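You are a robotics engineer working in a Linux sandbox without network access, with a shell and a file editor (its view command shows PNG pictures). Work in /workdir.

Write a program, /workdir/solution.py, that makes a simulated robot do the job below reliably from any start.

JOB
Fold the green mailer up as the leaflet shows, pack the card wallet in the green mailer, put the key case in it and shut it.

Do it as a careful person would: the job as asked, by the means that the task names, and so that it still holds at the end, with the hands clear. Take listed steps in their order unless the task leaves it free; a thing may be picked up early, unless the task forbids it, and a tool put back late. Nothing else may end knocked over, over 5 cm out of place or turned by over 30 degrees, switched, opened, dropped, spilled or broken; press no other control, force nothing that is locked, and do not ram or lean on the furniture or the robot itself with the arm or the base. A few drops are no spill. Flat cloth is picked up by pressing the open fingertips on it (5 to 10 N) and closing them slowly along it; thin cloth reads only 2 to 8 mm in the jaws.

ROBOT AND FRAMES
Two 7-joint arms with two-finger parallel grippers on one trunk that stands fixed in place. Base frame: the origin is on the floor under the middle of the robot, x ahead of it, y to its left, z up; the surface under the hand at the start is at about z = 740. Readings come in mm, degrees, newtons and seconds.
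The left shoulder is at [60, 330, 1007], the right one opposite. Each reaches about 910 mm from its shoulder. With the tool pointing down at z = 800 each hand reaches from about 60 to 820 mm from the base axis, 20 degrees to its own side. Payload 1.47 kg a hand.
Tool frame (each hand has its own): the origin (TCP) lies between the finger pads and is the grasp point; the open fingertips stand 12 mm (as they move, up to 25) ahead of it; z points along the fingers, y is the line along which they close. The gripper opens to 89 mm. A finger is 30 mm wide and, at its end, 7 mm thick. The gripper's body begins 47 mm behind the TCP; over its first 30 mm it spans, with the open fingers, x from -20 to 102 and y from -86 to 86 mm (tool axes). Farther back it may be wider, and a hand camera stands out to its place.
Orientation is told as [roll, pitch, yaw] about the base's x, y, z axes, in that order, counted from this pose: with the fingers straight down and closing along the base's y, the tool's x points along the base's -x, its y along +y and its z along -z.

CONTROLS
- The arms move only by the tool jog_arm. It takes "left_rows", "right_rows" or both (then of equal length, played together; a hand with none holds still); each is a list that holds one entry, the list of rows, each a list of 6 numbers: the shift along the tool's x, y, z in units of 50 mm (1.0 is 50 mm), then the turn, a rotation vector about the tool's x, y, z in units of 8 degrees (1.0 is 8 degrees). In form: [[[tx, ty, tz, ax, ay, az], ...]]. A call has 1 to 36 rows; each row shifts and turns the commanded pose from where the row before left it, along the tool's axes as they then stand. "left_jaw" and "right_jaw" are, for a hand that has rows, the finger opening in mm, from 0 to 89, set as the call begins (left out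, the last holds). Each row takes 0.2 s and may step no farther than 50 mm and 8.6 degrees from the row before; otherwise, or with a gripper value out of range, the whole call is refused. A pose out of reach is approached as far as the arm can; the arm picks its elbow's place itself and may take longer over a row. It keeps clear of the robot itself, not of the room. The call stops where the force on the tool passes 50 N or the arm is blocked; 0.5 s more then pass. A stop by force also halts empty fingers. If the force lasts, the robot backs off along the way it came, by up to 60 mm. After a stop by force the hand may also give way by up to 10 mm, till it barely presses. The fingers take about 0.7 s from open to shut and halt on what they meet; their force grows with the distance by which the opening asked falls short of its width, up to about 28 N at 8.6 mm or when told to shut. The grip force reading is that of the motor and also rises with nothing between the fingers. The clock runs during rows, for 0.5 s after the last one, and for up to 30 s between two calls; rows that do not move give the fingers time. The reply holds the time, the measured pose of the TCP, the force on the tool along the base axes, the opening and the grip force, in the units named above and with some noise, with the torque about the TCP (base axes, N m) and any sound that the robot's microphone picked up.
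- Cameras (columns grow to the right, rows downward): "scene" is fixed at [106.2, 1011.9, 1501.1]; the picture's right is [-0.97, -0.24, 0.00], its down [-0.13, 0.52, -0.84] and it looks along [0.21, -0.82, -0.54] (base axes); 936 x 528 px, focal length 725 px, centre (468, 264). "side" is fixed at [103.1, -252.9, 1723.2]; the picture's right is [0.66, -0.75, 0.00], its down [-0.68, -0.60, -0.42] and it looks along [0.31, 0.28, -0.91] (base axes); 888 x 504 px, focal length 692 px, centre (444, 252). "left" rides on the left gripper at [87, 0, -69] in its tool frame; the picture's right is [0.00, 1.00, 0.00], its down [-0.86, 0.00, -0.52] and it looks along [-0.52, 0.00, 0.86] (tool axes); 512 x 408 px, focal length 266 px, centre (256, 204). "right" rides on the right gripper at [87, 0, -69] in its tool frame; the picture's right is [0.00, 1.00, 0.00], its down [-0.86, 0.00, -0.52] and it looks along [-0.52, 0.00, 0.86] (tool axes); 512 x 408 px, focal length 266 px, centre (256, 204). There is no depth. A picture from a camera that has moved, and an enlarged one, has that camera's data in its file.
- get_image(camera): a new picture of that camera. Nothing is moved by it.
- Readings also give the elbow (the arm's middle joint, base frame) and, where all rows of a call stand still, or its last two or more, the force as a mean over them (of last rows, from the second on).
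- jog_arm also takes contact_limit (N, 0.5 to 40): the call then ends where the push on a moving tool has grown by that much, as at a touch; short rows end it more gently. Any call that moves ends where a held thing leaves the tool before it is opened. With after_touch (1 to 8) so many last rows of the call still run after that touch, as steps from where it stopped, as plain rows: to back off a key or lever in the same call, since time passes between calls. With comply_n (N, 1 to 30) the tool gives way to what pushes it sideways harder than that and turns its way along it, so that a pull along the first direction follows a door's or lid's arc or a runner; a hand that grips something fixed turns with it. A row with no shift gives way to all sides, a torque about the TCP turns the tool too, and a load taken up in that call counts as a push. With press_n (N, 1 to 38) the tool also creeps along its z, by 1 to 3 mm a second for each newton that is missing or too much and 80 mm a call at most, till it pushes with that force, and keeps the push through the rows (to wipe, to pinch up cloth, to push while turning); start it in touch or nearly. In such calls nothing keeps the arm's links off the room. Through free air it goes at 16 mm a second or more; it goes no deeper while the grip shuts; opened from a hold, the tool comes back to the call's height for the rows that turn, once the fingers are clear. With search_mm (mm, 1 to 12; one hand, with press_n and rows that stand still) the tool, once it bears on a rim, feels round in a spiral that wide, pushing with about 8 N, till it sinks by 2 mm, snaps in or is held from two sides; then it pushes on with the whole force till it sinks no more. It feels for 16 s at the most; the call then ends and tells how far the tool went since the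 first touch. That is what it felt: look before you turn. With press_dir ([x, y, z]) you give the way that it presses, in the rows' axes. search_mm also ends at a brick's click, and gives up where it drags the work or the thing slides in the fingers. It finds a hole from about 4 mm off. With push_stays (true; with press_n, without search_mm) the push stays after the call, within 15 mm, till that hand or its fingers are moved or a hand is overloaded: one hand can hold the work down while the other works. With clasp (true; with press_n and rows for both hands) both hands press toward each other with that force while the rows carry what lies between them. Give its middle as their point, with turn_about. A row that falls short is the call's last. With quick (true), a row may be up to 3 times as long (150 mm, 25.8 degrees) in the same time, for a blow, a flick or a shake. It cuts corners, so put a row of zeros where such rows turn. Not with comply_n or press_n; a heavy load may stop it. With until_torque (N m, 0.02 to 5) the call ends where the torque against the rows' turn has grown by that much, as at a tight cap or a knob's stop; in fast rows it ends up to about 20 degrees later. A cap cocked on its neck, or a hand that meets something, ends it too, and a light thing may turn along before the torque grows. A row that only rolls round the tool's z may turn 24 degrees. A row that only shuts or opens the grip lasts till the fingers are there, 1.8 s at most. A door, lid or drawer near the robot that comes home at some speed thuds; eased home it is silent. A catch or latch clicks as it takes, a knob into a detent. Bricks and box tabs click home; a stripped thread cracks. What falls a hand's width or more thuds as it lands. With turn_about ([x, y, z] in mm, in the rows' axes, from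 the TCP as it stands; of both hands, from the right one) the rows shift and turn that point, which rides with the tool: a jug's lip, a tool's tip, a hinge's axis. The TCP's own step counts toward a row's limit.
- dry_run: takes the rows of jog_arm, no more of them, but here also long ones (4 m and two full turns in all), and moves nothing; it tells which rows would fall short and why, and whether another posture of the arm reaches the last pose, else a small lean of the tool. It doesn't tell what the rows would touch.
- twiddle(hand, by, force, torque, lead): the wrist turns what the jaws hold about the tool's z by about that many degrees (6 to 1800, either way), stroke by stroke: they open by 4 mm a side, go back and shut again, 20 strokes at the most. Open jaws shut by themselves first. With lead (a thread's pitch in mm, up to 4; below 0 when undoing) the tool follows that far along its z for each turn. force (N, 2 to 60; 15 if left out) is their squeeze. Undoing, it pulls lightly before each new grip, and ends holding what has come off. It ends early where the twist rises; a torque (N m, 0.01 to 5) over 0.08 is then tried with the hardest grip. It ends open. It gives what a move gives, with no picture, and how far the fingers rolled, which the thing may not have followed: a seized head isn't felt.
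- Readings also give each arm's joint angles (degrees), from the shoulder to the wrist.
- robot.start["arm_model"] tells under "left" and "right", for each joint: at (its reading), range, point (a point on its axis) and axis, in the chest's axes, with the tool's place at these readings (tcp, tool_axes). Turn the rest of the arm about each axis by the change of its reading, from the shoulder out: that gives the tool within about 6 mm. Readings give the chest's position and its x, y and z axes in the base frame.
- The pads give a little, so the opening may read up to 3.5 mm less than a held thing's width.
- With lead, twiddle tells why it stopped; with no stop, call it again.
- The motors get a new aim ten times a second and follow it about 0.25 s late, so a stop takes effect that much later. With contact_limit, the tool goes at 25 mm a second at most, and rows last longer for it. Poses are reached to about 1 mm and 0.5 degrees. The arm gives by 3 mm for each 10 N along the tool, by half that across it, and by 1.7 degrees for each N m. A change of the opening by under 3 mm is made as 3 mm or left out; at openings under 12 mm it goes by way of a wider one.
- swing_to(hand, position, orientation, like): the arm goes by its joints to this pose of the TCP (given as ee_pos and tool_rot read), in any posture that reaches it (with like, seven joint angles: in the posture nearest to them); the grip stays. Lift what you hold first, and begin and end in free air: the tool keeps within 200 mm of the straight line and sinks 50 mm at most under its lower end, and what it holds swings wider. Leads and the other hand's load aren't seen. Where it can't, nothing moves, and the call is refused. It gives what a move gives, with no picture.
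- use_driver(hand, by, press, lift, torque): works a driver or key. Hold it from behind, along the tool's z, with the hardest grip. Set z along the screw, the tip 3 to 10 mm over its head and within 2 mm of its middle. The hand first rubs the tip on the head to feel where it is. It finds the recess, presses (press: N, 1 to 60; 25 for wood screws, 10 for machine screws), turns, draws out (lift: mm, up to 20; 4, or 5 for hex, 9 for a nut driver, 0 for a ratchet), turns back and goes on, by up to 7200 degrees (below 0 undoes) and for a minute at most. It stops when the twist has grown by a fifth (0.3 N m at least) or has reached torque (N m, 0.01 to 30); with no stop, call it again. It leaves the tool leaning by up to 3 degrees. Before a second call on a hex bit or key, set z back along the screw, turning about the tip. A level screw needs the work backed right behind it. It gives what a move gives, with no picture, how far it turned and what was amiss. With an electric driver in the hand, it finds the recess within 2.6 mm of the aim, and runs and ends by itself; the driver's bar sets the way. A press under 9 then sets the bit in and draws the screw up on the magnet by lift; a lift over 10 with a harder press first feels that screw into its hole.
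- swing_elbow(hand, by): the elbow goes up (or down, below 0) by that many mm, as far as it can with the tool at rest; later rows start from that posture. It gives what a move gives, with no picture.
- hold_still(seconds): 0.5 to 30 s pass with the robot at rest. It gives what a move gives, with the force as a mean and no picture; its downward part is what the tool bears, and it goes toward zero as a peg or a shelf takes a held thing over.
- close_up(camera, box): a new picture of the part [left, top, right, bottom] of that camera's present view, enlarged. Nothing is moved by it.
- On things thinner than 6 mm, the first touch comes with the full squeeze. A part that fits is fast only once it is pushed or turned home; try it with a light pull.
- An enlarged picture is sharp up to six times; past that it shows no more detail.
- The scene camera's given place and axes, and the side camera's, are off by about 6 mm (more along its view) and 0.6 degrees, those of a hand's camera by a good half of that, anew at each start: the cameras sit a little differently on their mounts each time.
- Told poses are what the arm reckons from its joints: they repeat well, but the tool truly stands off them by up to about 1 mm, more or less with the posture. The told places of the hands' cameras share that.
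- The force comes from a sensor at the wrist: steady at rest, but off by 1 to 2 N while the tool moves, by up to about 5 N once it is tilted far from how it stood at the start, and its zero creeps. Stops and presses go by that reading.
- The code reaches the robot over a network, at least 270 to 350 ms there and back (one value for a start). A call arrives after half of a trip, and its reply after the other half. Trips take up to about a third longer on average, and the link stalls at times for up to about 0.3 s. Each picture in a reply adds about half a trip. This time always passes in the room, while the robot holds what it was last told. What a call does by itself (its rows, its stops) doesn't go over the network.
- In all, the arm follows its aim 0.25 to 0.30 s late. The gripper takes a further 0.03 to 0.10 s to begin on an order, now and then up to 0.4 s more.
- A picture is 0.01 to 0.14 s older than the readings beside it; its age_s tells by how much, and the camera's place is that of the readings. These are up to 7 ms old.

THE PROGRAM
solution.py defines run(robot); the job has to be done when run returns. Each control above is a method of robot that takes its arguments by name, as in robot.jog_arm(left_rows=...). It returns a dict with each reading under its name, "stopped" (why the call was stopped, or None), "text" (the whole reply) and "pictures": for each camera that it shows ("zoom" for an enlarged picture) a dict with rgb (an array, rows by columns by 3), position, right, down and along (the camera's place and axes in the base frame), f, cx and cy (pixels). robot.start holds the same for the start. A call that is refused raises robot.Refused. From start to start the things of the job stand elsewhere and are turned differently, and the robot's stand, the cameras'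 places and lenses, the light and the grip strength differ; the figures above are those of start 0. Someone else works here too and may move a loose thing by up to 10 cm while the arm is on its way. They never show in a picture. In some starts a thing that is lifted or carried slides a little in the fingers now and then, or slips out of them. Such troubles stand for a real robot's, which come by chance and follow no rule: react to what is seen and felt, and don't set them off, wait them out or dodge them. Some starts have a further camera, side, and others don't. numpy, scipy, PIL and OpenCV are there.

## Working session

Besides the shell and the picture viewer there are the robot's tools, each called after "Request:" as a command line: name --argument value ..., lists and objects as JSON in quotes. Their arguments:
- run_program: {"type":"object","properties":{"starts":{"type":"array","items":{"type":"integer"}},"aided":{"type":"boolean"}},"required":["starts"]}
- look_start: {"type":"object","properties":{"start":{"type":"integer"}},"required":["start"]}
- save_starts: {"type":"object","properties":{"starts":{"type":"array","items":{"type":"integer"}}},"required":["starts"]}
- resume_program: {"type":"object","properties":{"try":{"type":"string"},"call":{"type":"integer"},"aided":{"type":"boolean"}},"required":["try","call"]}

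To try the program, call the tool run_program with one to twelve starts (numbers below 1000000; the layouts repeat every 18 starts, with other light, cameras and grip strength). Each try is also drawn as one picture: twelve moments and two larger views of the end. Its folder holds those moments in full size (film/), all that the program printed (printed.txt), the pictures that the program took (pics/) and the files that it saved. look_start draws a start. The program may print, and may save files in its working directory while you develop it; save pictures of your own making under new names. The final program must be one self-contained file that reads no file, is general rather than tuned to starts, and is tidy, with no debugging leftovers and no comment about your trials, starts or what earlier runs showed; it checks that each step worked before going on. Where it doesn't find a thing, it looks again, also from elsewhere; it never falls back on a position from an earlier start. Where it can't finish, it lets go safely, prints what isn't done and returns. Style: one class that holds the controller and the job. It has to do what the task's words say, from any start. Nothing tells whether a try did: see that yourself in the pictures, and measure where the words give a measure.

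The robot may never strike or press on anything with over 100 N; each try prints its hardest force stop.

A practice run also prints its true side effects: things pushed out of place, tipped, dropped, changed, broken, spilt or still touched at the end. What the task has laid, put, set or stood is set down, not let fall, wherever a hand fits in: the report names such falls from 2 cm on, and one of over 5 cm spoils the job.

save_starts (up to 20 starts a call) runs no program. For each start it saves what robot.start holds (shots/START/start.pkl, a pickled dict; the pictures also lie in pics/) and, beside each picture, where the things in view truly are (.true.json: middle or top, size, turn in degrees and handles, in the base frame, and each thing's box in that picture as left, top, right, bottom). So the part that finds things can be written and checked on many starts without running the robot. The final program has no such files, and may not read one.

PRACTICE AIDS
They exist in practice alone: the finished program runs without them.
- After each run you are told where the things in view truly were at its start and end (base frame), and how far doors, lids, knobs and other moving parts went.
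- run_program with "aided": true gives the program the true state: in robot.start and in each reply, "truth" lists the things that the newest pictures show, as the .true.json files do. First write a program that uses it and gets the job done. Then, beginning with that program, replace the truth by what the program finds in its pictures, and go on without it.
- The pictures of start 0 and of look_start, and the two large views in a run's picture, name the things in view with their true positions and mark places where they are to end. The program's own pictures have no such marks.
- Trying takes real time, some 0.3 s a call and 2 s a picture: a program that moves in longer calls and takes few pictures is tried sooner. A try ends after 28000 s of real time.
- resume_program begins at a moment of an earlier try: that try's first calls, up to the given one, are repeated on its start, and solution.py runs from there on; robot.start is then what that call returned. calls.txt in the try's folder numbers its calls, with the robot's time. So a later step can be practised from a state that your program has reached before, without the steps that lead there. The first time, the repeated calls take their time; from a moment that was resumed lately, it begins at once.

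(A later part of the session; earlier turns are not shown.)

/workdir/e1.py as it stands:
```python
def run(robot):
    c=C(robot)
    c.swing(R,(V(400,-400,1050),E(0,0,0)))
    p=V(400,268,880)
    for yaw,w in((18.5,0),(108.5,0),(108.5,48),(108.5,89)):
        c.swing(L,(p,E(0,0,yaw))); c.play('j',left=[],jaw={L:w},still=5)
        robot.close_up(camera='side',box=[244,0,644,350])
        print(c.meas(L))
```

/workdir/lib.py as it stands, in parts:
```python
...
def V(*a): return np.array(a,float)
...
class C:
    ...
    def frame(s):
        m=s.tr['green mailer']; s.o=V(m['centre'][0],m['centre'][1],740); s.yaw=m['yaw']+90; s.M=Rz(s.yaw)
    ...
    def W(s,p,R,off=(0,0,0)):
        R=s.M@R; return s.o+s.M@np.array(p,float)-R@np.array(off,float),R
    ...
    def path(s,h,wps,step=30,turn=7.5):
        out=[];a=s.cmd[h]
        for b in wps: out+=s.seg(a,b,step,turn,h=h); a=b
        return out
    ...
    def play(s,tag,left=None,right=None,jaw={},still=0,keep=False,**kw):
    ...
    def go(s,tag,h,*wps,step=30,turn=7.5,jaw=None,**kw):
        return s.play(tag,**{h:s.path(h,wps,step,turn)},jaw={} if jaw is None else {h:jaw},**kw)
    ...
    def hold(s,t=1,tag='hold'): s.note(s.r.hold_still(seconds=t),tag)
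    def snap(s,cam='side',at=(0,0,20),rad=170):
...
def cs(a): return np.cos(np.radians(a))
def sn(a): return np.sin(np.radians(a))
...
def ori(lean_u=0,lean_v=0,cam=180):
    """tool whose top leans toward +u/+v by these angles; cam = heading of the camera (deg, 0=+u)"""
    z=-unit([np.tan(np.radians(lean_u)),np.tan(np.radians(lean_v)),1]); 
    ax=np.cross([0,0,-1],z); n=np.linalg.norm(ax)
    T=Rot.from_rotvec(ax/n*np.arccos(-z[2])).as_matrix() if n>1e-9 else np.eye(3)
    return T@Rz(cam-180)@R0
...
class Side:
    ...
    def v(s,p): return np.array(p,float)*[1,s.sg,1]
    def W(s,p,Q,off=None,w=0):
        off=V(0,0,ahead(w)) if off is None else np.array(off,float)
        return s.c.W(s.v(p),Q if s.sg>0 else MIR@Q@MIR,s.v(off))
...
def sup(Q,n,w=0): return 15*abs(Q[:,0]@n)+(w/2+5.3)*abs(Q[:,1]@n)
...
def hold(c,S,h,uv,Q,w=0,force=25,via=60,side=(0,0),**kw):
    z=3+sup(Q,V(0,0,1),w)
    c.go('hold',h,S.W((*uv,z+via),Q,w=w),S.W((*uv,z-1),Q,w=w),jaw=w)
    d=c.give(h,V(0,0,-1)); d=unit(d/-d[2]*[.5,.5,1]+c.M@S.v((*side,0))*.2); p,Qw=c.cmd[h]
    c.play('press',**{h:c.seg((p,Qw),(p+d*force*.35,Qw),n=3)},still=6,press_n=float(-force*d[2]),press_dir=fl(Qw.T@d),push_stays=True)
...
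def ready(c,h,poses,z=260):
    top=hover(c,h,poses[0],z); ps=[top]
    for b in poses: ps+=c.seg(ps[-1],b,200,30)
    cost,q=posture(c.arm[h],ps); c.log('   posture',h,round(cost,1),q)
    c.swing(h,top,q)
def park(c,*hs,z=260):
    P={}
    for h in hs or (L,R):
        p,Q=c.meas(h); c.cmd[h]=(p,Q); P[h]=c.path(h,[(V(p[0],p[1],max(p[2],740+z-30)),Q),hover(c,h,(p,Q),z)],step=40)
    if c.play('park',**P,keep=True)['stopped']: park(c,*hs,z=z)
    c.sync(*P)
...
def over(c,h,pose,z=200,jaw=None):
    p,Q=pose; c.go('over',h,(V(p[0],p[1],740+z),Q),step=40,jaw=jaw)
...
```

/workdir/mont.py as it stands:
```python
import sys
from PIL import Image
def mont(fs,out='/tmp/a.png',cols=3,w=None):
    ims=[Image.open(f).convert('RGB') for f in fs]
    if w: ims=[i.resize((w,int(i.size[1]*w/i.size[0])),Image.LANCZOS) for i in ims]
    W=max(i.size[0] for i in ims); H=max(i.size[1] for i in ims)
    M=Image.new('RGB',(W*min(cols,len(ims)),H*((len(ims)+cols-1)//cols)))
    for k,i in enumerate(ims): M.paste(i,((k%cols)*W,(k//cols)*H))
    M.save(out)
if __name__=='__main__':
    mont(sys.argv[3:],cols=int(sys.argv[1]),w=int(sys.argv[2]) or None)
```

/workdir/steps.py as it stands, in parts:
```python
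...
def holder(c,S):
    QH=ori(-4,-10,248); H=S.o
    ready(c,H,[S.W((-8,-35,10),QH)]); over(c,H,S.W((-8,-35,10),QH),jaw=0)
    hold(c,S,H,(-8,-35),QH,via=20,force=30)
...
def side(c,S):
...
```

```bash
cd /workdir && cat steps.py && cat t1.py && cat chk.py && cat model.py && cat lg.sh
```

```text
def front_wall(c,S):
    P,H=S.o,S.h; v=-30
    QH=ori(28,15,0); Q=ori()
    ready(c,P,[S.W((-135,v,0),Q),S.W((-10,v,40),Q)]); ready(c,H,[S.W((28,v,10),QH)])
    over(c,P,S.W((-136,v,0),Q),80,jaw=0); over(c,H,S.W((28,v,10),QH),jaw=0)
    hold(c,S,H,(28,v),QH,via=20,force=30,side=(-1,0))
    push_edge(c,S,P,V(-111,v,0),V(-1,0,0),Q,[V(57*(1-cs(a)),0,57*sn(a)) for a in np.r_[np.linspace(1,16,14),np.linspace(19,46,12)]],dwell=5,A=16)
    c.go('off',P,S.W((-125,v,62),Q),S.W((-145,v,40),Q),S.W((-142,v,2),Q),still=2,keep=True); c.sync(P)
    def at(a):
        if a<=90: p=V(-54-57*cs(a)-1.5*sn(a),v,max(2,57*sn(a)-14))
        else: p=V(-54-45*cs(a)-1.5*sn(a),v,1.5+45*sn(a)-1.5*cs(a))
        return S.W(p+V(np.interp(a,[15,60,100],[5,3,1])-15,0,0),Q)
    c.go('in',P,at(15),still=2,step=8,keep=True)
    for aa in np.split(np.linspace(18,130,30),2): c.play('arc',**{P:[at(a) for a in aa]},still=2,keep=True)
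    top=lambda a:S.W((-54-57*cs(a)-5,v,1.5+57*sn(a)-1.5*cs(a)),Q)
    c.go('over',P,top(132),top(140),top(150),step=3,still=2)
    c.hold(12)
    c.go('rel',P,top(140),top(125),S.W((-45,v,70),Q),S.W((-75,v,90),Q),step=8,still=2)
    park(c); c.frame()
def back_wall(c,S):
    P,H=S.h,S.o
    n=unit([0.945,0.327,0]); e=V(202,106,0)
    Q=ori(0,0,180+19)
    QH=ori(-20,-25); uv=(10,40)
    ready(c,P,[S.W(e+n*20,Q),S.W((232,83,5),ori(0,40)),S.W((30,83,130),ori(0,40))]); ready(c,H,[S.W((*uv,10),QH)])
    over(c,P,S.W(e+n*25,Q),80,jaw=0); over(c,H,S.W((*uv,10),QH),jaw=0)
    hold(c,S,H,uv,QH,via=20,force=27,side=n[:2])
    c.go('low',P,S.W(e+n*22+V(0,0,10),Q),S.W(e+n*20+V(0,0,-1.5),Q),S.W(e+n*12+V(0,0,-2),Q),step=20,still=3)
    c.load(P,S.v(-n*10-V(0,0,2)),n=2,tol=2)
    p,Qw=c.cmd[P]
    c.play('lift',**{P:[(p+c.M@V(90*cs(a)-90,0,97*sn(a)),Qw) for a in np.linspace(2,44,20)]},still=2,keep=True)
    Q=ori(0,40,200-20)
    c.go('off',P,S.W(e+n*25+V(0,0,70),ori(0,0,199)),S.W((240,110,50),ori(0,20,190)),S.W((236,100,5),Q),still=1,keep=True); c.sync(P)
    def at(b):
        l=b+np.interp(b,[0,10,25,45,85],[15,27,33,35,31])
        return S.W((54+58*cs(b)+96*cs(l)+15,83,58*sn(b)+96*sn(l)-20),Q)
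    c.go('in',P,S.W((232,83,5),Q),at(0),still=3,step=8)
    pts=[at(b) for b in np.r_[np.linspace(1.5,15,10),np.linspace(18.5,76,20)]]
    for k in range(0,30,15): c.play('lift',**{P:pts[k:k+15]},still=2,keep=True)
    c.go('rel',P,at(65),at(55),S.W((190,130,130),Q),step=20,still=2); c.sync(P)
    park(c); c.frame()
def back_wall2(c,S):
    P,H=S.h,S.o
    Q=ori(0,-20,-90)
    def at(a):
        if a<=90: p=V(54+214*cs(a)+16.5,-20,1.5+214*sn(a)-20)
        else: p=V(54+194*cs(a)+16.5,-20,1.5+194*sn(a))
        return S.W(p,ori(0,15,0))
    ready(c,P,[at(40),at(90),at(150)]); ready(c,H,[S.W((0,-165,10),Q)])
    over(c,H,S.W((0,-165,10),Q),jaw=70)
    hold(c,S,H,(0,-165),Q,w=70,via=20,force=30)
    over(c,P,at(40),230)
    c.go('arc',P,*[at(a) for a in range(40,151,5)],step=20,still=2); c.hold(5)
    c.go('rel',P,*[at(a) for a in range(150,69,-10)],step=35,still=2)
    park(c); c.frame()
def back_wall3(c,S):
    P,H=S.h,S.o; v=10
    QH=ori(-14,-10)
    def at2(b,r=48):
        lam=np.interp(b,[80,130],[18,14]); Q=ori(lam,15,0)
        return S.W(V(54+r*cs(b)+1.5*sn(b),v,1.5+r*sn(b)-1.5*cs(b)),Q,off=(-15,0,24.3))
    ready(c,P,[at2(60),at2(150)]); ready(c,H,[S.W((-20,v,10),QH)])
    over(c,H,S.W((-20,v,10),QH),jaw=0)
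    hold(c,S,H,(-20,v),QH,via=20,force=30)
    over(c,P,S.W((150,v,42),ori(12,15,0)),250)
    c.go('down',P,S.W((145,v,42),ori(12,15,0)),step=25,still=2)
    c.go('arc',P,*[at2(b) for b in range(65,111,5)],step=8,still=2)
    c.go('arc',P,*[at2(b) for b in range(115,141,5)],step=8,still=2,keep=True)
    c.go('more',P,at2(150),at2(160),step=4,still=2,keep=True); c.load(P,V(-9,0,-25),n=2); c.hold(12)
    c.go('rel',P,*[at2(a) for a in range(150,69,-10)],step=12,still=2,keep=True)
    c.go('rel',P,S.W((170,v,50),ori(15,15,0)),S.W((175,v,240),ori(0,0,0)))
    park(c); c.frame()
def holder(c,S):
    QH=ori(-4,-10,248); H=S.o
    ready(c,H,[S.W((-8,-35,10),QH)]); over(c,H,S.W((-8,-35,10),QH),jaw=0)
    hold(c,S,H,(-8,-35),QH,via=20,force=30)
def ears(c,S,square=False):
    P=S.h
    def ear(e,phi,r=42,z=19):
        d=V(-e*sn(phi),cs(phi),0); n=V(e*cs(phi),sn(phi),0)
        Q=ori(e*np.interp(phi,[0,30,90,145],[14,8,-12,-16] if e>0 else [14,8,0,0]),np.interp(phi,[40,110],[20,14]),90)
        return S.W(V(e*54,87.2,z)+d*r+n*1.5,Q,off=V(-15,-5.3*np.tanh(Q[:,1]@n/.3),24.3))
    ready(c,P,[ear(1,-40),ear(1,150),ear(-1,-40),ear(-1,150)]); holder(c,S)
    for e in(1,-1):
        p,Q=ear(e,-45,r=50); out=c.M@S.v((0,1,0))
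        over(c,P,(p+out*35,Q),jaw=0); c.go('down',P,(p+out*35+V(0,0,25),Q),(p,Q))
        for a in(range(-35,91,5),range(95,154,5)): c.play('ear',**{P:[ear(e,x) for x in a]},still=2)
        c.hold(10)
        c.play('back',**{P:[ear(e,x) for x in range(150,94,-8)]})
        p,Q=c.cmd[P]; c.go('up',P,(p-Q[:,2]*45,Q),(p-Q[:,2]*60+out*60,Q),still=2)
    if square:
        Q=ori(-20,12,90); f=lambda u,z:S.W((u,65,z),Q,off=(0,-5.3*np.sign(Q[0,1]),24.3))
        c.go('square',P,f(-95,90),f(-90,42),f(-53.5,42),step=15,still=3); c.go('back',P,f(-90,42),f(-90,100),still=2)
        Q=ori(20,20,90); f=lambda u,z:S.W((u,55,z),Q,off=(0,5.3*np.sign(Q[0,1]),24.3))
        c.go('round',P,S.W((-60,180,150),ori(0,15,90)),S.W((170,180,150),Q),f(170,130),step=30)
        c.go('square',P,f(57,140),step=15,still=3); c.go('back',P,f(120,140),still=2)
    park(c); c.frame()

def side(c,S):
    P=S.h; u=-8
    def dr(a): return V(0,cs(a),sn(a))
    def chain(a,t,r): return V(u,90.7,1.5)+58.1*dr(a)+6.7*dr(a+t/2)+r*dr(a+t)+1.5*dr(a+t-90)
    def at(a,t,r,lean,w):
        return S.W(chain(a,t,r),ori(-8,lean),off=(0,-(w/2+(5.3 if t<80 else 0)),ahead(w)))
    Q=ori(0,0,270)
    ready(c,P,[S.W((u,235,0),Q),at(0,15,40,45,0),at(90,125,47,0,48)]); holder(c,S)
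    over(c,P,S.W((u,238,0),Q),80,jaw=0)
    push_edge(c,S,P,V(u,213,0),V(0,1,0),Q,[V(0,-60*(1-cs(a)),60*sn(a)) for a in np.r_[np.linspace(1,16,12),np.linspace(19,52,14)]],dwell=5,A=10)
    c.snap('side',(0,140,30),120)
    Q=ori(0,42)
    c.go('off',P,S.W((u,230,75),ori(0,0,270)),S.W((u,250,60),ori(0,0,270)),S.W((u,250,40),Q),S.W((u,236,5.5),Q),still=2,keep=True); c.sync(P)
    c.go('under',P,S.W((u,203,5.5),Q),step=8,still=2)
    c.go('raise',P,at(8,20,38,43,0),at(20,22,34,45,0),at(32,25,29,45,0),at(45,28,25,45,0),step=8,still=2)
    c.go('raise',P,at(58,30,25,45,0),at(70,30,25,45,0),at(80,30,26,45,0),step=8,still=2)
    c.play('open',**{P:c.seg(c.cmd[P],at(80,30,26,45,48),n=2)},jaw={P:48},still=3)
    c.go('fold',P,at(90,35,30,45,48),at(90,50,36,38,48),at(90,75,38,30,48),step=6,still=2); c.snap('side',(0,80,50),120)
    c.go('fold',P,at(90,90,38,18,48),at(90,110,41,6,48),step=6,still=2)
    Q=ori(-8,0); g=lambda w,z:S.W((u,93.5-w/2,z),Q,w=w)
    c.go('down',P,g(48,30),g(48,14),step=6,still=2); c.snap('side',(0,80,50),120)
    for w in(38,28,19,10,0): c.play('shut',**{P:c.seg(c.cmd[P],g(max(w,12),14),n=1)},jaw={P:w},still=3)
    c.play('open',**{P:[]},jaw={P:24},still=4)
    p,Q=c.cmd[P]; c.go('up',P,(p-Q[:,2]*70,Q),still=2); c.snap('side',(0,80,50),120)
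    park(c); c.frame()
exec(open('chk.py').read())
A0=dict(F=87,B=88,L=-12)
H=(tp((-8,-35,7),ori(-4,-10,248)),0)
def ear(e,phi,lu=(6,-3,-7),hd=182,lv=(42,40)):
    d=V(-e*sn(phi),cs(phi),0); n=V(e*cs(phi),sn(phi),0)
    r=np.interp(phi,[80,100,125,150],[44,42,42,42] if e<0 else [44,22,25,38])
    Q=ori(e*np.interp(phi,[0,40,120],lu),np.interp(phi,[60,140],lv),hd)
    p,Q=tp(V(e*54,87.2,0)+d*r+n*1.5,Q,off=V(-15*np.tanh(Q[:,0]@n/.15),-5.3*np.tanh(Q[:,1]@n/.15),24.3))
    p[2]+=8+sup(Q,V(0,0,1))-(p+Q[:,2]*24.3)[2]
    return p,Q
for e,k in((1,'lbe'),):
    for phi in (-40,-15,0,20,40,60,80,90,100,110,120,140,155):
        A=dict(A0,lfe=87); A[k]=phi
        print(k,phi,ear(e,phi)[0],show(ear(e,phi),0,A,other=H,lim=14,skip=[('tip','table'),('tip','lo'),('tip','base')]))
exec(open('/workdir/lib.py').read()); exec(open('/workdir/model.py').read())
import cv2
from scipy.spatial import cKDTree
def boxpts(lo,hi,st=4):
    g=np.stack(np.meshgrid(*[np.linspace(a,b,max(2,int((b-a)/st)+1)) for a,b in zip(lo,hi)]),-1).reshape(-1,3)
    return g[((g==np.array(lo))|(g==np.array(hi))).any(1)]
def link(a,b,r,x):
    return np.array([(xx,a[0]+(b[0]-a[0])*t+r*cs(k),a[1]+(b[1]-a[1])*t+r*sn(k)) for t in np.linspace(0,1,8) for k in range(0,360,45) for xx in np.linspace(-x,x,5)])
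_G={}
def gripper(w):
    w=round(w)
    if w in _G: return _G[w]
    a=ahead(w); h=w/2; P={}; t=5.3 if w<3 else 7; bul=np.interp(w,[0,48,89],[51,71,85]); bz=np.interp(w,[0,48,89],[-42,-56,-69])
    m=lambda p:np.vstack([p,p*[1,-1,1]])
    P['tip']=m(boxpts((-15,h,a-15),(15,h+t,a),2.5)); P['fing']=m(boxpts((-15,h,a-40),(15,h+13,a-15),3))
    P['link']=m(np.vstack([link((h+11,a-44),(h+27,a-62),7,13),link((h+27,a-62),(bul-6,bz),6,8),link((bul-6,bz),(40,-88),6,8)]))
    P['body']=np.vstack([boxpts((-23,-50,-70),(27,50,-46),5),[(np.interp(z,[-148,-70],[37,29])*np.sign(cs(k))*abs(cs(k))**.6,np.interp(z,[-148,-70],[45,50])*np.sign(sn(k))*abs(sn(k))**.6,z) for k in range(0,360,8) for z in range(-148,-70,6)],[(38*cs(k),38*sn(k),z) for k in range(0,360,12) for z in range(-260,-148,8)]])
    P['block']=boxpts((-55,-16,-121),(-30,16,-79),5)
    P['cam']=np.vstack([boxpts((72,-14,-102),(108,14,-64),7),[(x,0,-122+(x-35)*.65) for x in range(35,80,4)]])
    _G[w]=P; return P
def clear(pose,w,ang,skip=()):
    p,Q=pose; out=[]; Fr=frames(ang)
    for part,G in gripper(w).items():
        X=G@Q.T+p; out.append((X[:,2].min(),part,'table'))
        for n,(A,t) in Fr.items():
            Y=(X-t)@A; poly=np.array(PANELS[n][3]); b=np.roll(poly,-1,0); e=b-poly
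            k=np.abs(Y[:,2])<40
            if not k.any(): continue
            Y=Y[k]; d=Y[:,None,:2]-poly; s=np.clip((d*e).sum(-1)/np.maximum((e*e).sum(-1),1e-9),0,1); de=np.linalg.norm(d-s[...,None]*e,axis=-1).min(1)
            ins=(((poly[:,1]>Y[:,None,1])!=(b[:,1]>Y[:,None,1]))&(Y[:,None,0]<poly[:,0]+e[:,0]*(Y[:,None,1]-poly[:,1])/np.where(e[:,1]==0,1e-9,e[:,1]))).sum(1)%2==1
            dist=np.hypot(np.where(ins,0,de),np.maximum(np.abs(Y[:,2])-1.5,0)).min()
            if dist<1 and ins.any(): z=Y[ins,2]; dist=-max(0,min(z.max(),-z.min())+1.5)
            out.append((dist,part,n))
    return sorted(o for o in out if o[1:] not in skip and o[2] not in skip)
def show(pose,w,ang,skip=(),lim=8,other=None):
    t=' '.join(f'{a}-{b}:{d:.0f}' for d,a,b in clear(pose,w,ang,skip) if d<lim)
    if other:
        X=np.vstack(list(gripper(w).values()))@pose[1].T+pose[0]; Y=np.vstack(list(gripper(other[1]).values()))@other[0][1].T+other[0][0]
        t+=f' | hands {cKDTree(X).query(Y)[0].min():.0f}'
    return t
def tp(p,Q,w=0,off=None): return np.array(p,float)-Q@(V(0,0,ahead(w)) if off is None else np.array(off,float)),Q
def mirror(p): return [(u,-v) for u,v in p][::-1]
def both(p): return p+mirror(p)
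# name: parent, point on the crease, crease direction (a positive turn folds the panel up), outline on the flat blank
PANELS={'base':(None,None,None,both([(54,90.7),(-54,90.7)])),
 'F':('base',(-54,0),(0,1),both([(-111,89),(-111,11.5),(-106,10.3),(-101.5,6),(-100,0.01)])[:5]+mirror([(-111,89),(-111,11.5),(-106,10.3),(-101.5,6)])+[(-54,-89),(-54,89)]),
 'B':('base',(54,0),(0,-1),both([(112.1,89),(54,89)])),
 'L':('B',(112.1,0),(0,-1),both([(217.8,81),(112.1,81)])),
 'T':('L',(216.8,0),(0,-1),both([(270,55),(268.5,63),(264,70),(257,74.5),(249,76),(216.8,76)]))}
for sg,k in((1,'l'),(-1,'r')):
    for n,par,v,pts in(('fe','F',87.2,[(-57,87.2),(-57,135),(-60,139),(-94,139),(-108,113),(-109.5,87.2)]),
                       ('be','B',87.2,[(57,87.2),(57,135),(60,139),(94,139),(108,113),(109.5,87.2)]),
                       ('w','L',79.2,[(115,79.2),(116.5,88),(122,99),(131,109),(145,120),(163,130),(194,129.5),(211,80)]),
                       ('o','base',90.7,[(-55.5,90.7),(-55.5,150.3),(55.5,150.3),(55.5,90.7)]),
                       ('t',k+'o',148.8,[(-50.5,148.8),(-50.5,155.5),(50.5,155.5),(50.5,148.8)]),
                       ('i',k+'t',155.5,[(-50.5,155.5),(-47.5,213),(47.5,213),(50.5,155.5)])):
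        PANELS[k+n]=(par,(0,sg*v),(sg,0),[(a,sg*b) for a,b in pts])
def frames(ang):
    out={}
    for n,(par,pt,d,_) in PANELS.items():
        if par is None: out[n]=(np.eye(3),V(0,0,1.5)); continue
        A,t=out[par]; Q=rod(V(*d,0),np.radians(ang.get(n,0))); p=V(*pt,0)
        out[n]=(A@Q,t+A@(p-Q@p))
    return out
#!/bin/bash
cat $(ls -d /workdir/runs/* | tail -1)/log.txt | grep -v -E "^[0-9]+ (over|swing) |posture [a-z]+ 0.0" | sed -E 's/ +/ /g; s/\[ /[/g; s/\. / /g; s/\.\]/]/g' | cut -c1-${1:-200}
```

View /workdir/start0/pics/000_side.png

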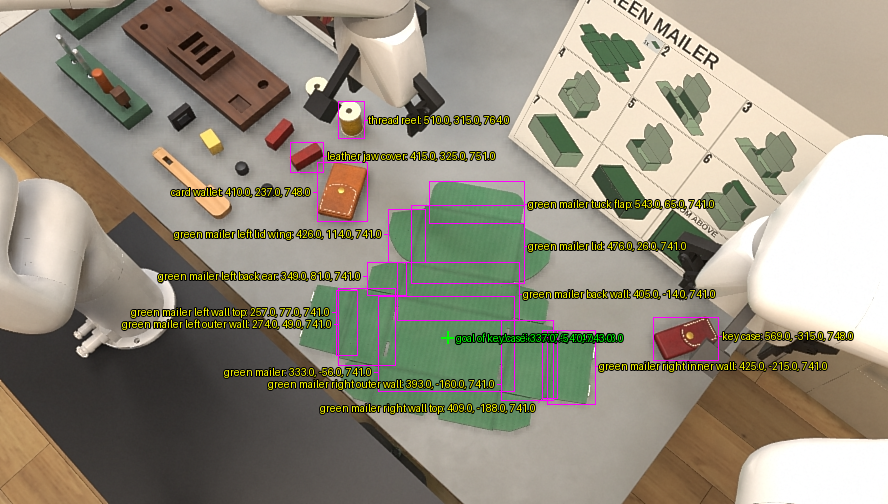

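```bash
cd /workdir && ls runs | tail -5 && ls runs/027_start13 runs/027_start13/pics | head -60 && cat runs/027_start13/log.txt | sed -E 's/ +/ /g; s/\[ /[/g; s/\. / /g; s/\.\]/]/g' | cut -c1-200 | tail -40
```

```text
025_start13
026_start13
027_start13
028_start13
029_start13
runs/027_start13:
calls.txt
data.txt
film
film.png
log.txt
pics
printed.txt
solution.py

runs/027_start13/pics:
000_left.json
000_left.png
000_right.json
000_right.png
000_scene.json
000_scene.png
000_side.json
000_side.png
37 over t=129 | r [-0.3 -173.3 200.6] F[-0.1 -0.2 0.8] w70 || rfe-12 lw1 L21 F87 B31
38 hold t=131 | r [-1.4 -172.2 25.6] F[-0.6 -0.2 1.9] w70 || rfe-12 F87 B31 lw1 L21
39 press t=134 | r [-2.2 -172 23.4] F[-3.3 1.6 32.3] w74 || rfe-12 F87 B31 lw1 L21
40 over t=135 | l [234.1 -13.5 230.1] F[-0.2 0.5 0.1] w0 || rfe-12 F87 L21 B31 lw1
41 arc t=142 | l [-98 -13.6 122.3] F[-0.3 0 0.4] w0 || T2 rfe-12 L41 F87 lw1 lfe-12 B121
42 hold t=148 | l [-97.8 -13.5 122.5] F[-0.4 0.2 0.5] w0 | r [-2.3 -171.9 23.3] F[-3.4 1.1 30.6] w74 || T2 rfe-12 L41 F87 lw1 lfe-12 B121
43 rel t=151 | l [143.6 -14 206.2] F[-0.1 0.1 -0.2] w0 || T2 rfe-12 L23 lw1 F87 B69
44 park t=152 | l [144.4 22.7 239.7] F[-0.3 0.2 -0.2] w0 | r [-6.8 -174.5 76.4] F[-0.4 -0.1 0.5] w69 STOP stopped in row 3 (right hand): the held thing left the tool; the commanded || T2 rfe-12 L23 lw
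45 park t=154 | l [145.9 97.6 259.5] F[-0.4 0.1 0 ] w0 | r [-7.5 -174.8 260.5] F[-0.1 -0.1 0.8] w69 || T2 lw1 L23 rfe-12 B68 F87
 posture left 0.0 [14 20.3 0 85.4 18.4 88.2 12.1]
46 swing t=156 | l [102.3 99.3 259.1] F[-0.3 -0.1 -0.2] w0 || T2 lw1 L23 rfe-12 B68
 posture right 0.0 [28.1 -24.7 0 140.8 3.2 47.2 -154.7]
47 swing t=162 | r [-28.6 -158.4 260 ] F[-0.3 -0.1 0.3] w69 || T2 lw1 L23 rfe-12 B68
48 over t=164 | r [-25.8 4.6 199.8] F[-0.1 0 0.2] w0 || T2 L23 lw1 F87 B68 lfe-12 rfe-12
49 hold t=167 | r [-25.9 4.7 30.1] F[-0.5 -0.1 2.4] w0 || F87 B68 lfe-12 rfe-12 L23 T2 lw1
50 press t=169 | r [-26.3 4.4 29.3] F[-2.3 -4.1 33 ] w0 || F87 B68 lfe-12 rfe-12 T2 L23 lw1
51 over t=171 | l [154.8 15.6 250.8] F[-0.2 0.3 -0.1] w0 || F87 B68 T2 lfe-12 rfe-12 L23 lw1
52 down t=174 | l [149.3 16.8 65.8] F[-0.3 -0.1 -0.6] w0 || F87 L23 B68 lfe-12 rfe-12 lw1 T2
53 arc t=178 | l [61.5 16.4 68.2] F[5.7 -0.8 -0.9] w0 || F87 B108 L3 lw1 lfe-12 rfe-12 T1
54 arc t=180 | l [43.9 16.8 59.9] F[7.2 0.6 7.1] w0 || F87 B130 L-32 lw1 lfe-12 rfe-12 T1
55 more t=183 | l [39.6 16.5 53.9] F[8.6 2.1 19.9] w0 || F87 B138 L-44 lw1 lbe-7 lfe-12 rfe-12 T1 rbe-7
56 load t=185 | l [39.3 16.4 53.1] F[10.8 -1.4 20.7] w0 || F87 B139 L-46 lw1 lbe-10 lfe-12 rfe-12 T1 rbe-10
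57 load t=187 | l [38.7 16.7 52 ] F[10.4 -1.2 22.5] w0 || F87 B140 L-47 lw1 lbe-12 lfe-12 rfe-12 T1 rbe-12
58 hold t=199 | l [38.5 17.1 51 ] F[10.8 -1.1 21 ] w0 | r [-27 4.4 29.6] F[-6.7 -5 31.1] w0 || F87 B142 L-49 lbe-14 lw1 lfe-12 rfe-12 T1 rbe-14
59 rel t=203 | l [93.4 16.4 64.9] F[-0.1 -0.2 -0.7] w0 || F87 B100 L-21 lw1 lbe-1 lfe-12 rfe-12 T1 rbe-1
60 rel t=206 | l [174.4 10.1 265 ] F[0.1 -0.8 0.1] w0 || F87 B80 T1 lfe-12 rfe-12 lbe-1 L-21 rbe-1
61 park t=209 | l [176.2 97.4 259.4] F[0.1 -0.5 0.2] w0 | r [-31.5 -159 243.8] F[-0.2 0.1 0.5] w0 || T1 lw1 L-22 rfe-12 rbe-1 lbe-1 F87 B80 box[-3 -1.9 -0.5]0
 posture left 0.0 [8.9 11.4 0 98.3 21.8 81.3 94.4]
62 swing t=211 | l [93.1 140.7 259.6] F[-0.6 0 -0.8] w0 || lw1 T1 L-22 rfe-12 lbe-1 rbe-1 F87 B80
 posture right 0.0 [24.6 -15.9 0 130.1 8.9 58.4 131.5]
63 swing t=219 | r [-11.6 -157.4 260.3] F[-0.2 0 0.4] w0 || lw1 T1 L-22 lbe-1 rfe-12 rbe-1 B80
64 over t=220 | r [-9.4 -38 199.5] F[-0 -0.1 0.7] w0 || L-22 T1 lw1 F87 B80 rfe-12 rbe-1 lfe-12 lbe-1
65 hold t=222 | r [-9.1 -39 29.5] F[0.2 0.5 2.3] w0 || F87 B80 rfe-12 rbe-1 L-22 lfe-12 lw1
66 press t=225 | r [-9.5 -39 29 ] F[-4.7 -2.7 33.2] w0 || F87 B80 rfe-12 rbe-1 L-22 lfe-12 lw1
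67 over t=226 | l [99.1 178.3 199.9] F[-0.4 -0.2 -0.1] w0 || F87 B80 rfe-12 rbe-1 lw1 L-22 lfe-12
68 down t=229 | l [99 143.3 35.3] F[0.1 0.1 0.1] w0 || lbe-1 F87 B80 lw1 rfe-12 rbe-1 L-22
69 ear t=235 | l [16.3 133.2 48.6] F[5.2 41.5 20.8] w0 || lbe30 lt4 lo-4 F87 B101 lw40 ro1 rfe-12 rbe-1 lfe-12 L-4 box[-4.2 -9.9 1.5]5
 SHORT left [7.9 23.8 10.6] [16.5, 7.5, 9.4, 148.0, 46.0, 9.5, 74.1]
70 ear t=236 | l [14.6 124.9 48.3] F[-0.8 -3.3 0.6] w0 STOP stopped in row 2 (left hand): the force on the tool passed its limit at 53 || lbe47 lt1 F86 B84 lw48 ro1 rfe-12 lfe-12 rbe-1 L1 box[-4.3 -16
71 hold t=247 | l [17.5 130.9 47.9] F[-0 0.4 -0.2] w0 | r [-9.1 -50 29.8] F[-0.2 0.1 0.3] w0 || lbe47 F86 lt1 B83 lw48 ro1 rfe-12 rbe-1 lfe-12 L1 box[-4.3 -15.9 -0.5]6
```

```bash
cd /workdir && python3 - <<'E'
s=open('steps.py').read()
a=s.index('def ears('); b=s.index('def side(')
new='''def ear_pose(S,e,phi,hd=182):
    lu=(6,-3,-7) if e>0 else (10,0,-6); lv=(42,40) if e>0 else (38,30)
    d=V(-e*sn(phi),cs(phi),0); n=V(e*cs(phi),sn(phi),0)
    r=np.interp(phi,[80,100,125,150],[44,42,42,42] if e<0 else [44,22,25,38])
    Q=ori(e*np.interp(phi,[0,40,120],lu),np.interp(phi,[60,140],lv),hd)
    off=V(-15*np.tanh(Q[:,0]@n/.15),-5.3*np.tanh(Q[:,1]@n/.15),24.3)
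    p=V(e*54,87.2,0)+d*r+n*1.5-Q@(off-V(0,0,24.3)); p[2]=8+sup(Q,V(0,0,1))
    return S.W(p,Q)
def ears(c,S):
    P=S.h
    ready(c,P,[ear_pose(S,-1,-40),ear_pose(S,-1,150),ear_pose(S,1,-40),ear_pose(S,1,150)]); holder(c,S)
    for e in(-1,1):
        p,Q=ear_pose(S,e,-40); out=c.M@S.v((e*.5,1,0))
        over(c,P,(p+out*35,Q),jaw=0); c.go('down',P,(p+out*25+V(0,0,25),Q),(p+out*10,Q),(p,Q))
        for a in(range(-35,41,5),range(45,91,5),range(95,126,5),range(130,156,5)):
            assert not c.play('ear',**{P:c.path(P,[ear_pose(S,e,x) for x in a])},still=2,keep=True)['stopped']
        c.hold(10); c.snap('side',(0,70,30),130)
        p,Q=c.cmd[P]; c.go('up',P,(p-Q[:,2]*45,Q),(p-Q[:,2]*60+out*60,Q),still=2)
    park(c); c.frame()
'''
open('steps.py','w').write(s[:a]+new+s[b:])
open('e1.py','w').write('''
def run(robot):
    c=C(robot); S=Side(c,1); T=Side(c,-1)
    ears(c,S); ears(c,T); c.snap('side'); c.snap('scene')
''')
E
cat lib.py steps.py e1.py > solution.py
```

```text
(no output)
```

Request:
resume_program --try "027_start13" --call 61 --aided true

```text
start 13: the program ran to its end; ended at 366 s after 50 calls; force stops 0; side effects: none; picture: runs/030_start13/film.png
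truly, at the start (base frame, mm): green mailer middle [447.0, 29.0, 741.0], turned -90.0 degrees; card wallet middle [654.0, 285.0, 748.0], turned 105.0 degrees; green mailer inside top [451.0, 29.0, 743.0], turned -90.0 degrees; key case middle [582.0, -198.0, 748.0], turned -7.0 degrees; thread reel middle [610.0, 415.0, 764.0], turned -90.0 degrees; green mailer right inner wall middle [449.0, -155.0, 741.0], turned to 0.0 degrees (shut 90.0, open 0.0); leather jaw cover middle [515.0, 425.0, 751.0], turned -102.0 degrees; green mailer right back ear middle [530.0, -81.0, 741.0], turned to 0.0 degrees (shut 90.0, open 0.0); green mailer right wall top middle [449.0, -123.0, 741.0], turned to 0.0 degrees (shut 90.0, open 0.0); green mailer right lid wing middle [613.0, -70.0, 741.0], turned to 0.0 degrees (shut 90.0, open 0.0); thread reel middle [610.0, 490.0, 764.0], turned -90.0 degrees; green mailer right outer wall middle [448.0, -91.0, 741.0], turned to -0.0 degrees (shut 90.0, open 0.0); leather jaw cover middle [515.0, 490.0, 751.0], turned -82.0 degrees; pin knob middle [430.0, 428.0, 749.0], turned 90.0 degrees; green mailer left inner wall middle [446.0, 213.0, 741.0], turned to 0.0 degrees (shut 90.0, open 0.0); pin knob middle [430.0, 490.0, 749.0], turned 90.0 degrees
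truly, at the end (base frame, mm): green mailer middle [440.0, 27.0, 741.0], turned -89.0 degrees; card wallet middle [654.0, 285.0, 748.0], turned 105.0 degrees; green mailer inside top [444.0, 27.0, 743.0], turned -89.0 degrees; key case middle [582.0, -198.0, 748.0], turned -7.0 degrees; green mailer left lid wing middle [542.0, 129.0, 839.0], turned to 1.3 degrees (shut 90.0, open 0.0); green mailer right lid wing middle [545.0, -72.0, 839.0], turned to 1.4 degrees (shut 90.0, open 0.0); green mailer left front ear middle [402.0, 113.0, 773.0], turned to 91.2 degrees (shut 90.0, open 0.0); green mailer tuck flap middle [592.0, 30.0, 899.0], turned to 1.0 degrees (shut 90.0, open 0.0); green mailer lid middle [544.0, 29.0, 838.0], turned to -22.1 degrees (shut 90.0, open 0.0); green mailer left back ear middle [478.0, 115.0, 775.0], turned to 88.8 degrees (shut 90.0, open 0.0); green mailer right back ear middle [481.0, -60.0, 775.0], turned to 89.6 degrees (shut 90.0, open 0.0); green mailer left outer wall middle [438.0, 147.0, 742.0], turned to 0.0 degrees (shut 90.0, open 0.0); green mailer front wall middle [380.0, 26.0, 770.0], turned to 78.6 degrees (shut 90.0, open 0.0); green mailer left wall top middle [437.0, 179.0, 742.0], turned to -0.0 degrees (shut 90.0, open 0.0); green mailer back wall middle [502.0, 28.0, 769.0], turned to 73.2 degrees (shut 90.0, open 0.0); green mailer left inner wall middle [437.0, 211.0, 742.0], turned to -0.0 degrees (shut 90.0, open 0.0)
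truly, parts that move: green mailer right inner wall turns from 90 (shut) to 0 (open) degrees: 0 at the start, 0 to 0.3 on the way, 0.2 at the end; green mailer right back ear turns from 90 (shut) to 0 (open) degrees: 0 at the start, -14.3 to 150.3 on the way, 89.6 at the end; green mailer right wall top turns from 90 (shut) to 0 (open) degrees: 0 at the start, -0.3 to 0 on the way, -0.2 at the end; green mailer right lid wing turns from 90 (shut) to 0 (open) degrees: 0 at the start, 0 to 1.4 on the way, 1.4 at the end; green mailer right outer wall turns from 90 (shut) to 0 (open) degrees: -0 at the start, -0 to -0 on the way, 0 at the end; green mailer left inner wall turns from 90 (shut) to 0 (open) degrees: 0 at the start, 0 to 0 on the way, -0 at the end; green mailer left wall top turns from 90 (shut) to 0 (open) degrees: 0 at the start, 0 to 0 on the way, -0 at the end; green mailer left outer wall turns from 90 (shut) to 0 (open) degrees: -0 at the start, -0 to 0.1 on the way, 0 at the end
```

```bash
cd /workdir && ./lg.sh 220
```

```text
 posture left 1.0 [-14 -49.1 20 156.7 56.8 70.7 163.4]
4 hold t=224 | r [-10.4 -39 29.8] F[-0.2 -0.7 2.9] w0 || F87 B80 rfe-12 rbe-1 L-22 lfe-12 lbe-1
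5 press t=227 | r [-10.8 -39.1 29.3] F[-2.9 -2 32.4] w0 || F87 B80 rfe-12 rbe-1 L-22 lfe-12 lbe-1
7 down t=230 | l [-103.1 128.9 31.9] F[0 1.4 -0.8] w0 || lfe-12 F87 B80 rfe-12 rbe-1 L-22
8 ear t=235 | l [-43.3 140.5 30.9] F[-0.9 1.5 -0.8] w0 || lfe38 F87 B80 rfe-12 rbe-1 lbe-1 L-22
9 ear t=238 | l [-9.2 106.4 32.5] F[-0.3 1.7 -0.6] w0 || lfe93 F87 lbe-1 B80 rfe-12 rbe-1 lw1
10 ear t=241 | l [-2.6 81.7 33.9] F[0.5 1.2 -0.6] w0 || lfe125 F85 lbe-1 B80 rfe-12 rbe-1 lw1
11 ear t=243 | l [-18.1 66.3 33.8] F[0.3 0.9 -0.8] w0 || lfe153 F80 B80 rfe-12 lbe-1 rbe-1 L-22
12 hold t=254 | l [-18.1 66.3 33.8] F[0.4 0.9 -0.7] w0 | r [-10.7 -39 29.3] F[-2.3 -1.5 30.5] w0 || lfe153 F80 B80 rfe-12 lbe-1 rbe-1 L-22
13 snap side lfe153 F80 lo0 B80 ro0 rfe-12 lbe-1 lt0 rbe-1 rt-0 li-0 L-22
14 up t=257 | l [-43.2 155.6 85.3] F[-0.5 0.9 -0.8] w0 || F78 B80 lfe91 rfe-12 rbe-1 lbe-1 L-22
16 down t=261 | l [99.4 132.1 30.8] F[0 0.9 -1.4] w0 || lbe-1 F78 lw1 B80 rfe-12 rbe-1 lfe91
17 ear t=265 | l [40.1 142 30 ] F[0.5 1.8 -1.2] w0 || lbe44 F78 B81 rfe-12 lfe91 lw1 rbe-1
18 ear t=269 | l [23.7 108.1 31.3] F[0.3 2.1 -1.3] w0 || lbe92 F78 lfe91 B78 rfe-12 lw1 rbe-1
19 ear t=271 | l [14.8 92.2 31.3] F[-0.4 2.2 -1 ] w0 || lbe120 lfe91 F78 B77 rfe-12 rbe-1 lw1
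20 ear t=274 | l [19 71 31.5] F[-0.6 1.3 -0.6] w0 || lbe149 lfe91 F78 B75 rfe-12 rbe-1 lw1
21 hold t=284 | l [19.1 71.3 31.4] F[-0.8 1.1 -0.6] w0 | r [-10.5 -39 29.3] F[-2 -1.4 30.3] w0 || lbe149 lfe91 F78 B75 rfe-12 rbe-1 lw1
22 snap side lbe149 lfe91 lo0 F78 B75 ro0 lt0 rfe-12 rbe-1 lw1 rt-0 li-0
23 up t=287 | l [43.4 169.8 76.9] F[-0.2 1.3 -0.9] w0 || F78 B73 rfe-12 lbe89 lw1 rbe-1 lfe91
24 park t=290 | l [43.4 170.5 260.2] F[-0.3 1.1 -1.1] w0 | r [-16.2 -159.2 242.2] F[-0.3 0 0.2] w0 || lw1 rfe-12 T1 rbe-1 lbe89 L-22 lfe91
 posture right 1.0 [-7.7 -45.2 20 155.1 57 65.8 165.5]
28 hold t=298 | l [-10.2 39.7 29.7] F[0.3 -0.5 0.4] w0 || lfe91 F78 lbe89 B73 L-22 lw1 rfe-12 rbe-1
29 press t=301 | l [-10.6 39.9 29.2] F[-4.8 0.6 33.1] w0 || lfe91 F78 lbe89 B73 L-22 lw1 rfe-12 rbe-1
31 down t=305 | r [-102.1 -128.6 32 ] F[-0.6 0.3 1.2] w0 || rfe-12 lfe91 F78 lbe89 B73 L-22
32 ear t=309 | r [-42.4 -140.7 30.8] F[-1.4 -0.5 1.6] w0 || rfe40 lfe91 F87 lbe89 B73 rbe-1 L-22
33 ear t=312 | r [-9.4 -106.4 32.8] F[-0.7 -0.6 1.2] w0 || rfe94 lfe91 F87 lbe89 rbe-1 B73
34 ear t=315 | r [-2.3 -81 33.8] F[-0.3 -0.5 1.5] w0 || rfe125 lfe91 F84 lbe89 rbe-1 B73
35 ear t=318 | r [-19.1 -65.6 33.6] F[0.2 -0.6 1.2] w0 || rfe154 lfe91 F80 lbe89 B73 rbe-1 L-22
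36 hold t=328 | l [-10.4 39.9 29.2] F[-4.1 0.5 31.6] w0 | r [-19 -65.7 33.6] F[0.2 -0.5 1.4] w0 || rfe154 lfe91 F80 lbe89 B73 rbe-1 L-22
37 snap side rfe154 lfe91 F80 ro0 lbe89 B73 lo0 rbe-1 rt-0 lt-0 ri0 L-22
38 up t=331 | r [-43.1 -155.6 86 ] F[-0.8 -0.2 1 ] w0 || lfe91 F79 lbe89 B73 rfe92 rbe-1 L-22
40 down t=335 | r [100.1 -130.6 31.3] F[-0.6 0.3 1.4] w0 || rbe-1 lfe91 F79 lbe89 rw1 B76 rfe92
41 ear t=340 | r [41.3 -142 30.3] F[-0.2 -0.7 1.2] w0 || rbe43 lfe91 F79 lbe89 B81 rfe92 rw1
42 ear t=343 | r [24.1 -108.6 31.2] F[-0.3 -0.8 1.3] w0 || rbe92 lfe91 F79 rfe92 lbe89 B80 rw1
43 ear t=346 | r [14.8 -92.6 31.8] F[-1 -0.9 1.4] w0 || rbe122 rfe92 lfe91 F79 lbe89 B79 rw1
44 ear t=348 | r [19 -70.7 31.7] F[-1.3 0 1.3] w0 || rbe150 lfe91 rfe92 F79 lbe89 B75 rw1
45 hold t=359 | l [-10.1 39.9 29.2] F[-3.5 0.4 31.2] w0 | r [19.1 -70.8 31.8] F[-1.3 0.3 1.4] w0 || rbe150 lfe91 rfe92 F79 lbe89 B75 rw1
46 snap side rbe150 lfe91 rfe92 ro0 F79 lbe89 B75 lo0 rt-0 rw1 lt-0 ri0
47 up t=362 | r [43.6 -169.2 77.8] F[-0.6 0.1 1.2] w0 || lfe91 F79 lbe89 B73 rbe90 rw1 rfe92
48 park t=365 | l [-11.5 106.8 241.8] F[0.1 0.1 -0.6] w0 | r [44.4 -169.7 259.3] F[-0.7 0.2 1 ] w0 || lw1 rw1 lfe91 T1 L-22 lbe89 rbe90 F79 B73
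49 snap side lw1 rw1 lfe91 T1 L-22 lbe89 rbe90 lo0 F79 lt-0 B73 li-0
50 snap scene lw1 rw1 lfe91 T1 L-22 lbe89 rbe90 lo0 F79 lt-0 B73 li-0
```

```bash
cd /workdir && ls runs/030_start13 runs/030_start13/pics && tail -5 runs/030_start13/calls.txt | cut -c1-200 && head -3 runs/030_start13/calls.txt | cut -c1-200 && python3 mont.py 2 700 $(ls runs/030_start13/pics/*zoom*.png | tail -4)
```

```text
runs/030_start13:
calls.txt
data.txt
film
film.png
log.txt
pics
printed.txt
solution.py

runs/030_start13/pics:
103_zoom.json
103_zoom.png
114_zoom.json
114_zoom.png
131_zoom.json
131_zoom.png
142_zoom.json
142_zoom.png
145_zoom.json
145_zoom.png
146_zoom.json
146_zoom.png
107 359.3 s close_up
108 361.7 s jog_arm
109 365.1 s jog_arm
110 365.4 s close_up
111 365.8 s close_up
1 2.7 s swing_to
2 5.4 s swing_to
3 7.7 s swing_to
```

View /tmp/a.png

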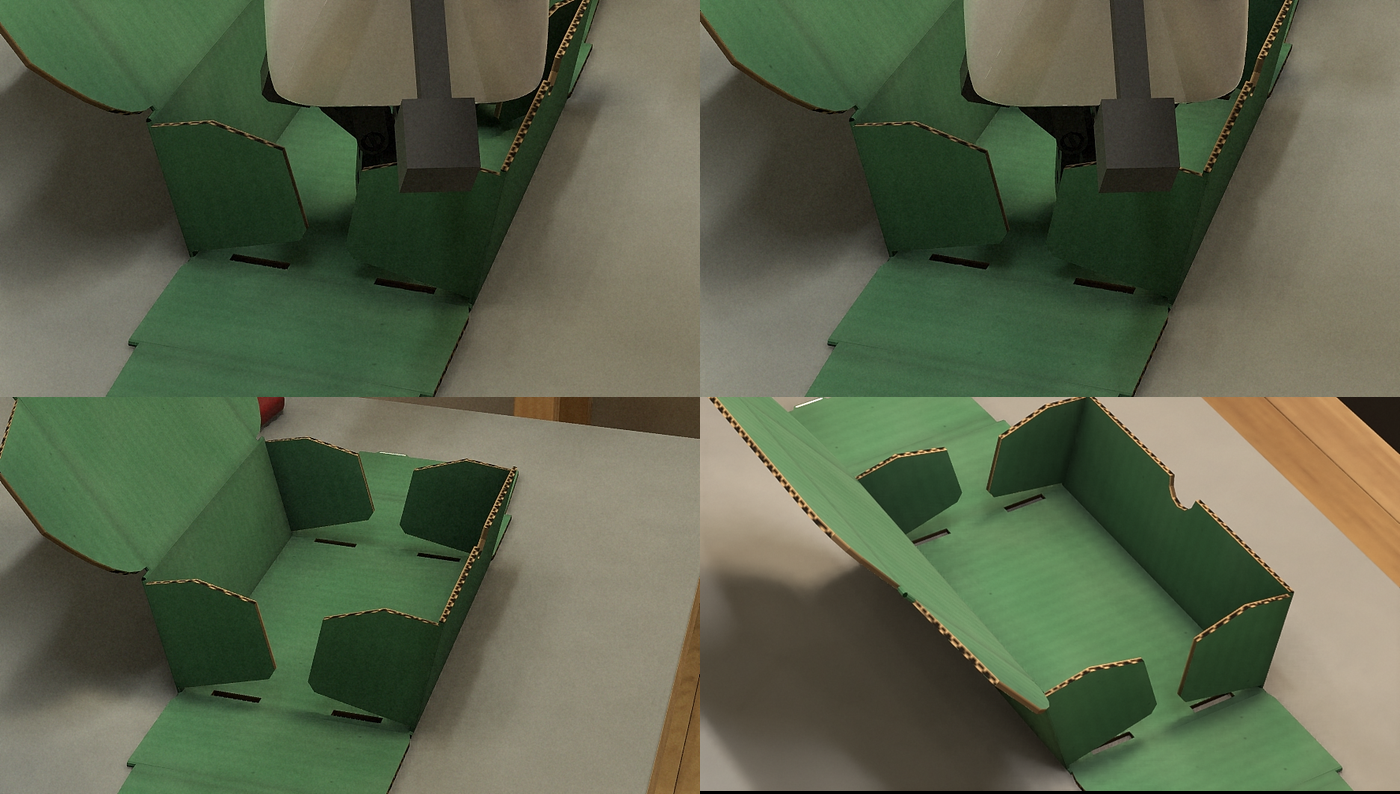

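```bash
cd /workdir && cat > e1.py <<'E'

def run(robot):
    c=C(robot); S=Side(c,1); T=Side(c,-1)
    side(c,S); c.snap('side'); c.snap('scene')
E
cat lib.py steps.py e1.py > solution.py
```

```text
(no output)
```

Request:
resume_program --try "030_start13" --call 109 --aided true

```text
start 13: the program ran to its end; ended at 439 s after 31 calls; force stops 0; side effects: none; picture: runs/031_start13/film.png
truly, at the start (base frame, mm): green mailer middle [447.0, 29.0, 741.0], turned -90.0 degrees; card wallet middle [654.0, 285.0, 748.0], turned 105.0 degrees; green mailer inside top [451.0, 29.0, 743.0], turned -90.0 degrees; key case middle [582.0, -198.0, 748.0], turned -7.0 degrees; thread reel middle [610.0, 415.0, 764.0], turned -90.0 degrees; green mailer right inner wall middle [449.0, -155.0, 741.0], turned to 0.0 degrees (shut 90.0, open 0.0); leather jaw cover middle [515.0, 425.0, 751.0], turned -102.0 degrees; green mailer right back ear middle [530.0, -81.0, 741.0], turned to 0.0 degrees (shut 90.0, open 0.0); green mailer right wall top middle [449.0, -123.0, 741.0], turned to 0.0 degrees (shut 90.0, open 0.0); green mailer right lid wing middle [613.0, -70.0, 741.0], turned to 0.0 degrees (shut 90.0, open 0.0); thread reel middle [610.0, 490.0, 764.0], turned -90.0 degrees; green mailer right outer wall middle [448.0, -91.0, 741.0], turned to -0.0 degrees (shut 90.0, open 0.0); leather jaw cover middle [515.0, 490.0, 751.0], turned -82.0 degrees; pin knob middle [430.0, 428.0, 749.0], turned 90.0 degrees; green mailer left inner wall middle [446.0, 213.0, 741.0], turned to 0.0 degrees (shut 90.0, open 0.0); pin knob middle [430.0, 490.0, 749.0], turned 90.0 degrees
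truly, at the end (base frame, mm): green mailer middle [438.0, 30.0, 741.0], turned -90.0 degrees; card wallet middle [654.0, 285.0, 748.0], turned 105.0 degrees; green mailer inside top [442.0, 30.0, 743.0], turned -90.0 degrees; key case middle [582.0, -198.0, 748.0], turned -7.0 degrees; green mailer right lid wing middle [536.0, -70.0, 841.0], turned to 1.4 degrees (shut 90.0, open 0.0); green mailer left inner wall middle [437.0, 135.0, 809.0], turned to 70.9 degrees (shut 90.0, open 0.0); green mailer left lid wing middle [535.0, 131.0, 841.0], turned to 1.3 degrees (shut 90.0, open 0.0); green mailer left wall top middle [437.0, 158.0, 790.0], turned to 24.4 degrees (shut 90.0, open 0.0); green mailer tuck flap middle [581.0, 31.0, 904.0], turned to 1.0 degrees (shut 90.0, open 0.0); green mailer lid middle [536.0, 31.0, 841.0], turned to -22.5 degrees (shut 90.0, open 0.0); green mailer right front ear middle [403.0, -57.0, 773.0], turned to 91.8 degrees (shut 90.0, open 0.0); green mailer left front ear middle [402.0, 117.0, 773.0], turned to 89.5 degrees (shut 90.0, open 0.0); green mailer right back ear middle [476.0, -57.0, 774.0], turned to 89.6 degrees (shut 90.0, open 0.0); green mailer left back ear middle [475.0, 118.0, 774.0], turned to 88.8 degrees (shut 90.0, open 0.0); green mailer left outer wall middle [437.0, 139.0, 764.0], turned to 51.0 degrees (shut 90.0, open 0.0); green mailer right wall top middle [439.0, -122.0, 742.0], turned to -0.2 degrees (shut 90.0, open 0.0)
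truly, parts that move: green mailer right inner wall turns from 90 (shut) to 0 (open) degrees: 0 at the start, 0 to 0.2 on the way, 0.2 at the end; green mailer right back ear turns from 90 (shut) to 0 (open) degrees: 0 at the start, -1.2 to 150.3 on the way, 89.6 at the end; green mailer right wall top turns from 90 (shut) to 0 (open) degrees: 0 at the start, -0.2 to 0 on the way, -0.2 at the end; green mailer right lid wing turns from 90 (shut) to 0 (open) degrees: 0 at the start, 0 to 1.4 on the way, 1.4 at the end; green mailer right outer wall turns from 90 (shut) to 0 (open) degrees: -0 at the start, -0 to 0.1 on the way, 0.1 at the end; green mailer left inner wall turns from 90 (shut) to 0 (open) degrees: 0 at the start, 0 to 124.4 on the way, 70.9 at the end; green mailer tuck flap turns from 90 (shut) to 0 (open) degrees: 1.1 at the start, 1 to 1.1 on the way, 1 at the end; green mailer left lid wing turns from 90 (shut) to 0 (open) degrees: 1.4 at the start, 1.3 to 1.4 on the way, 1.3 at the end
```

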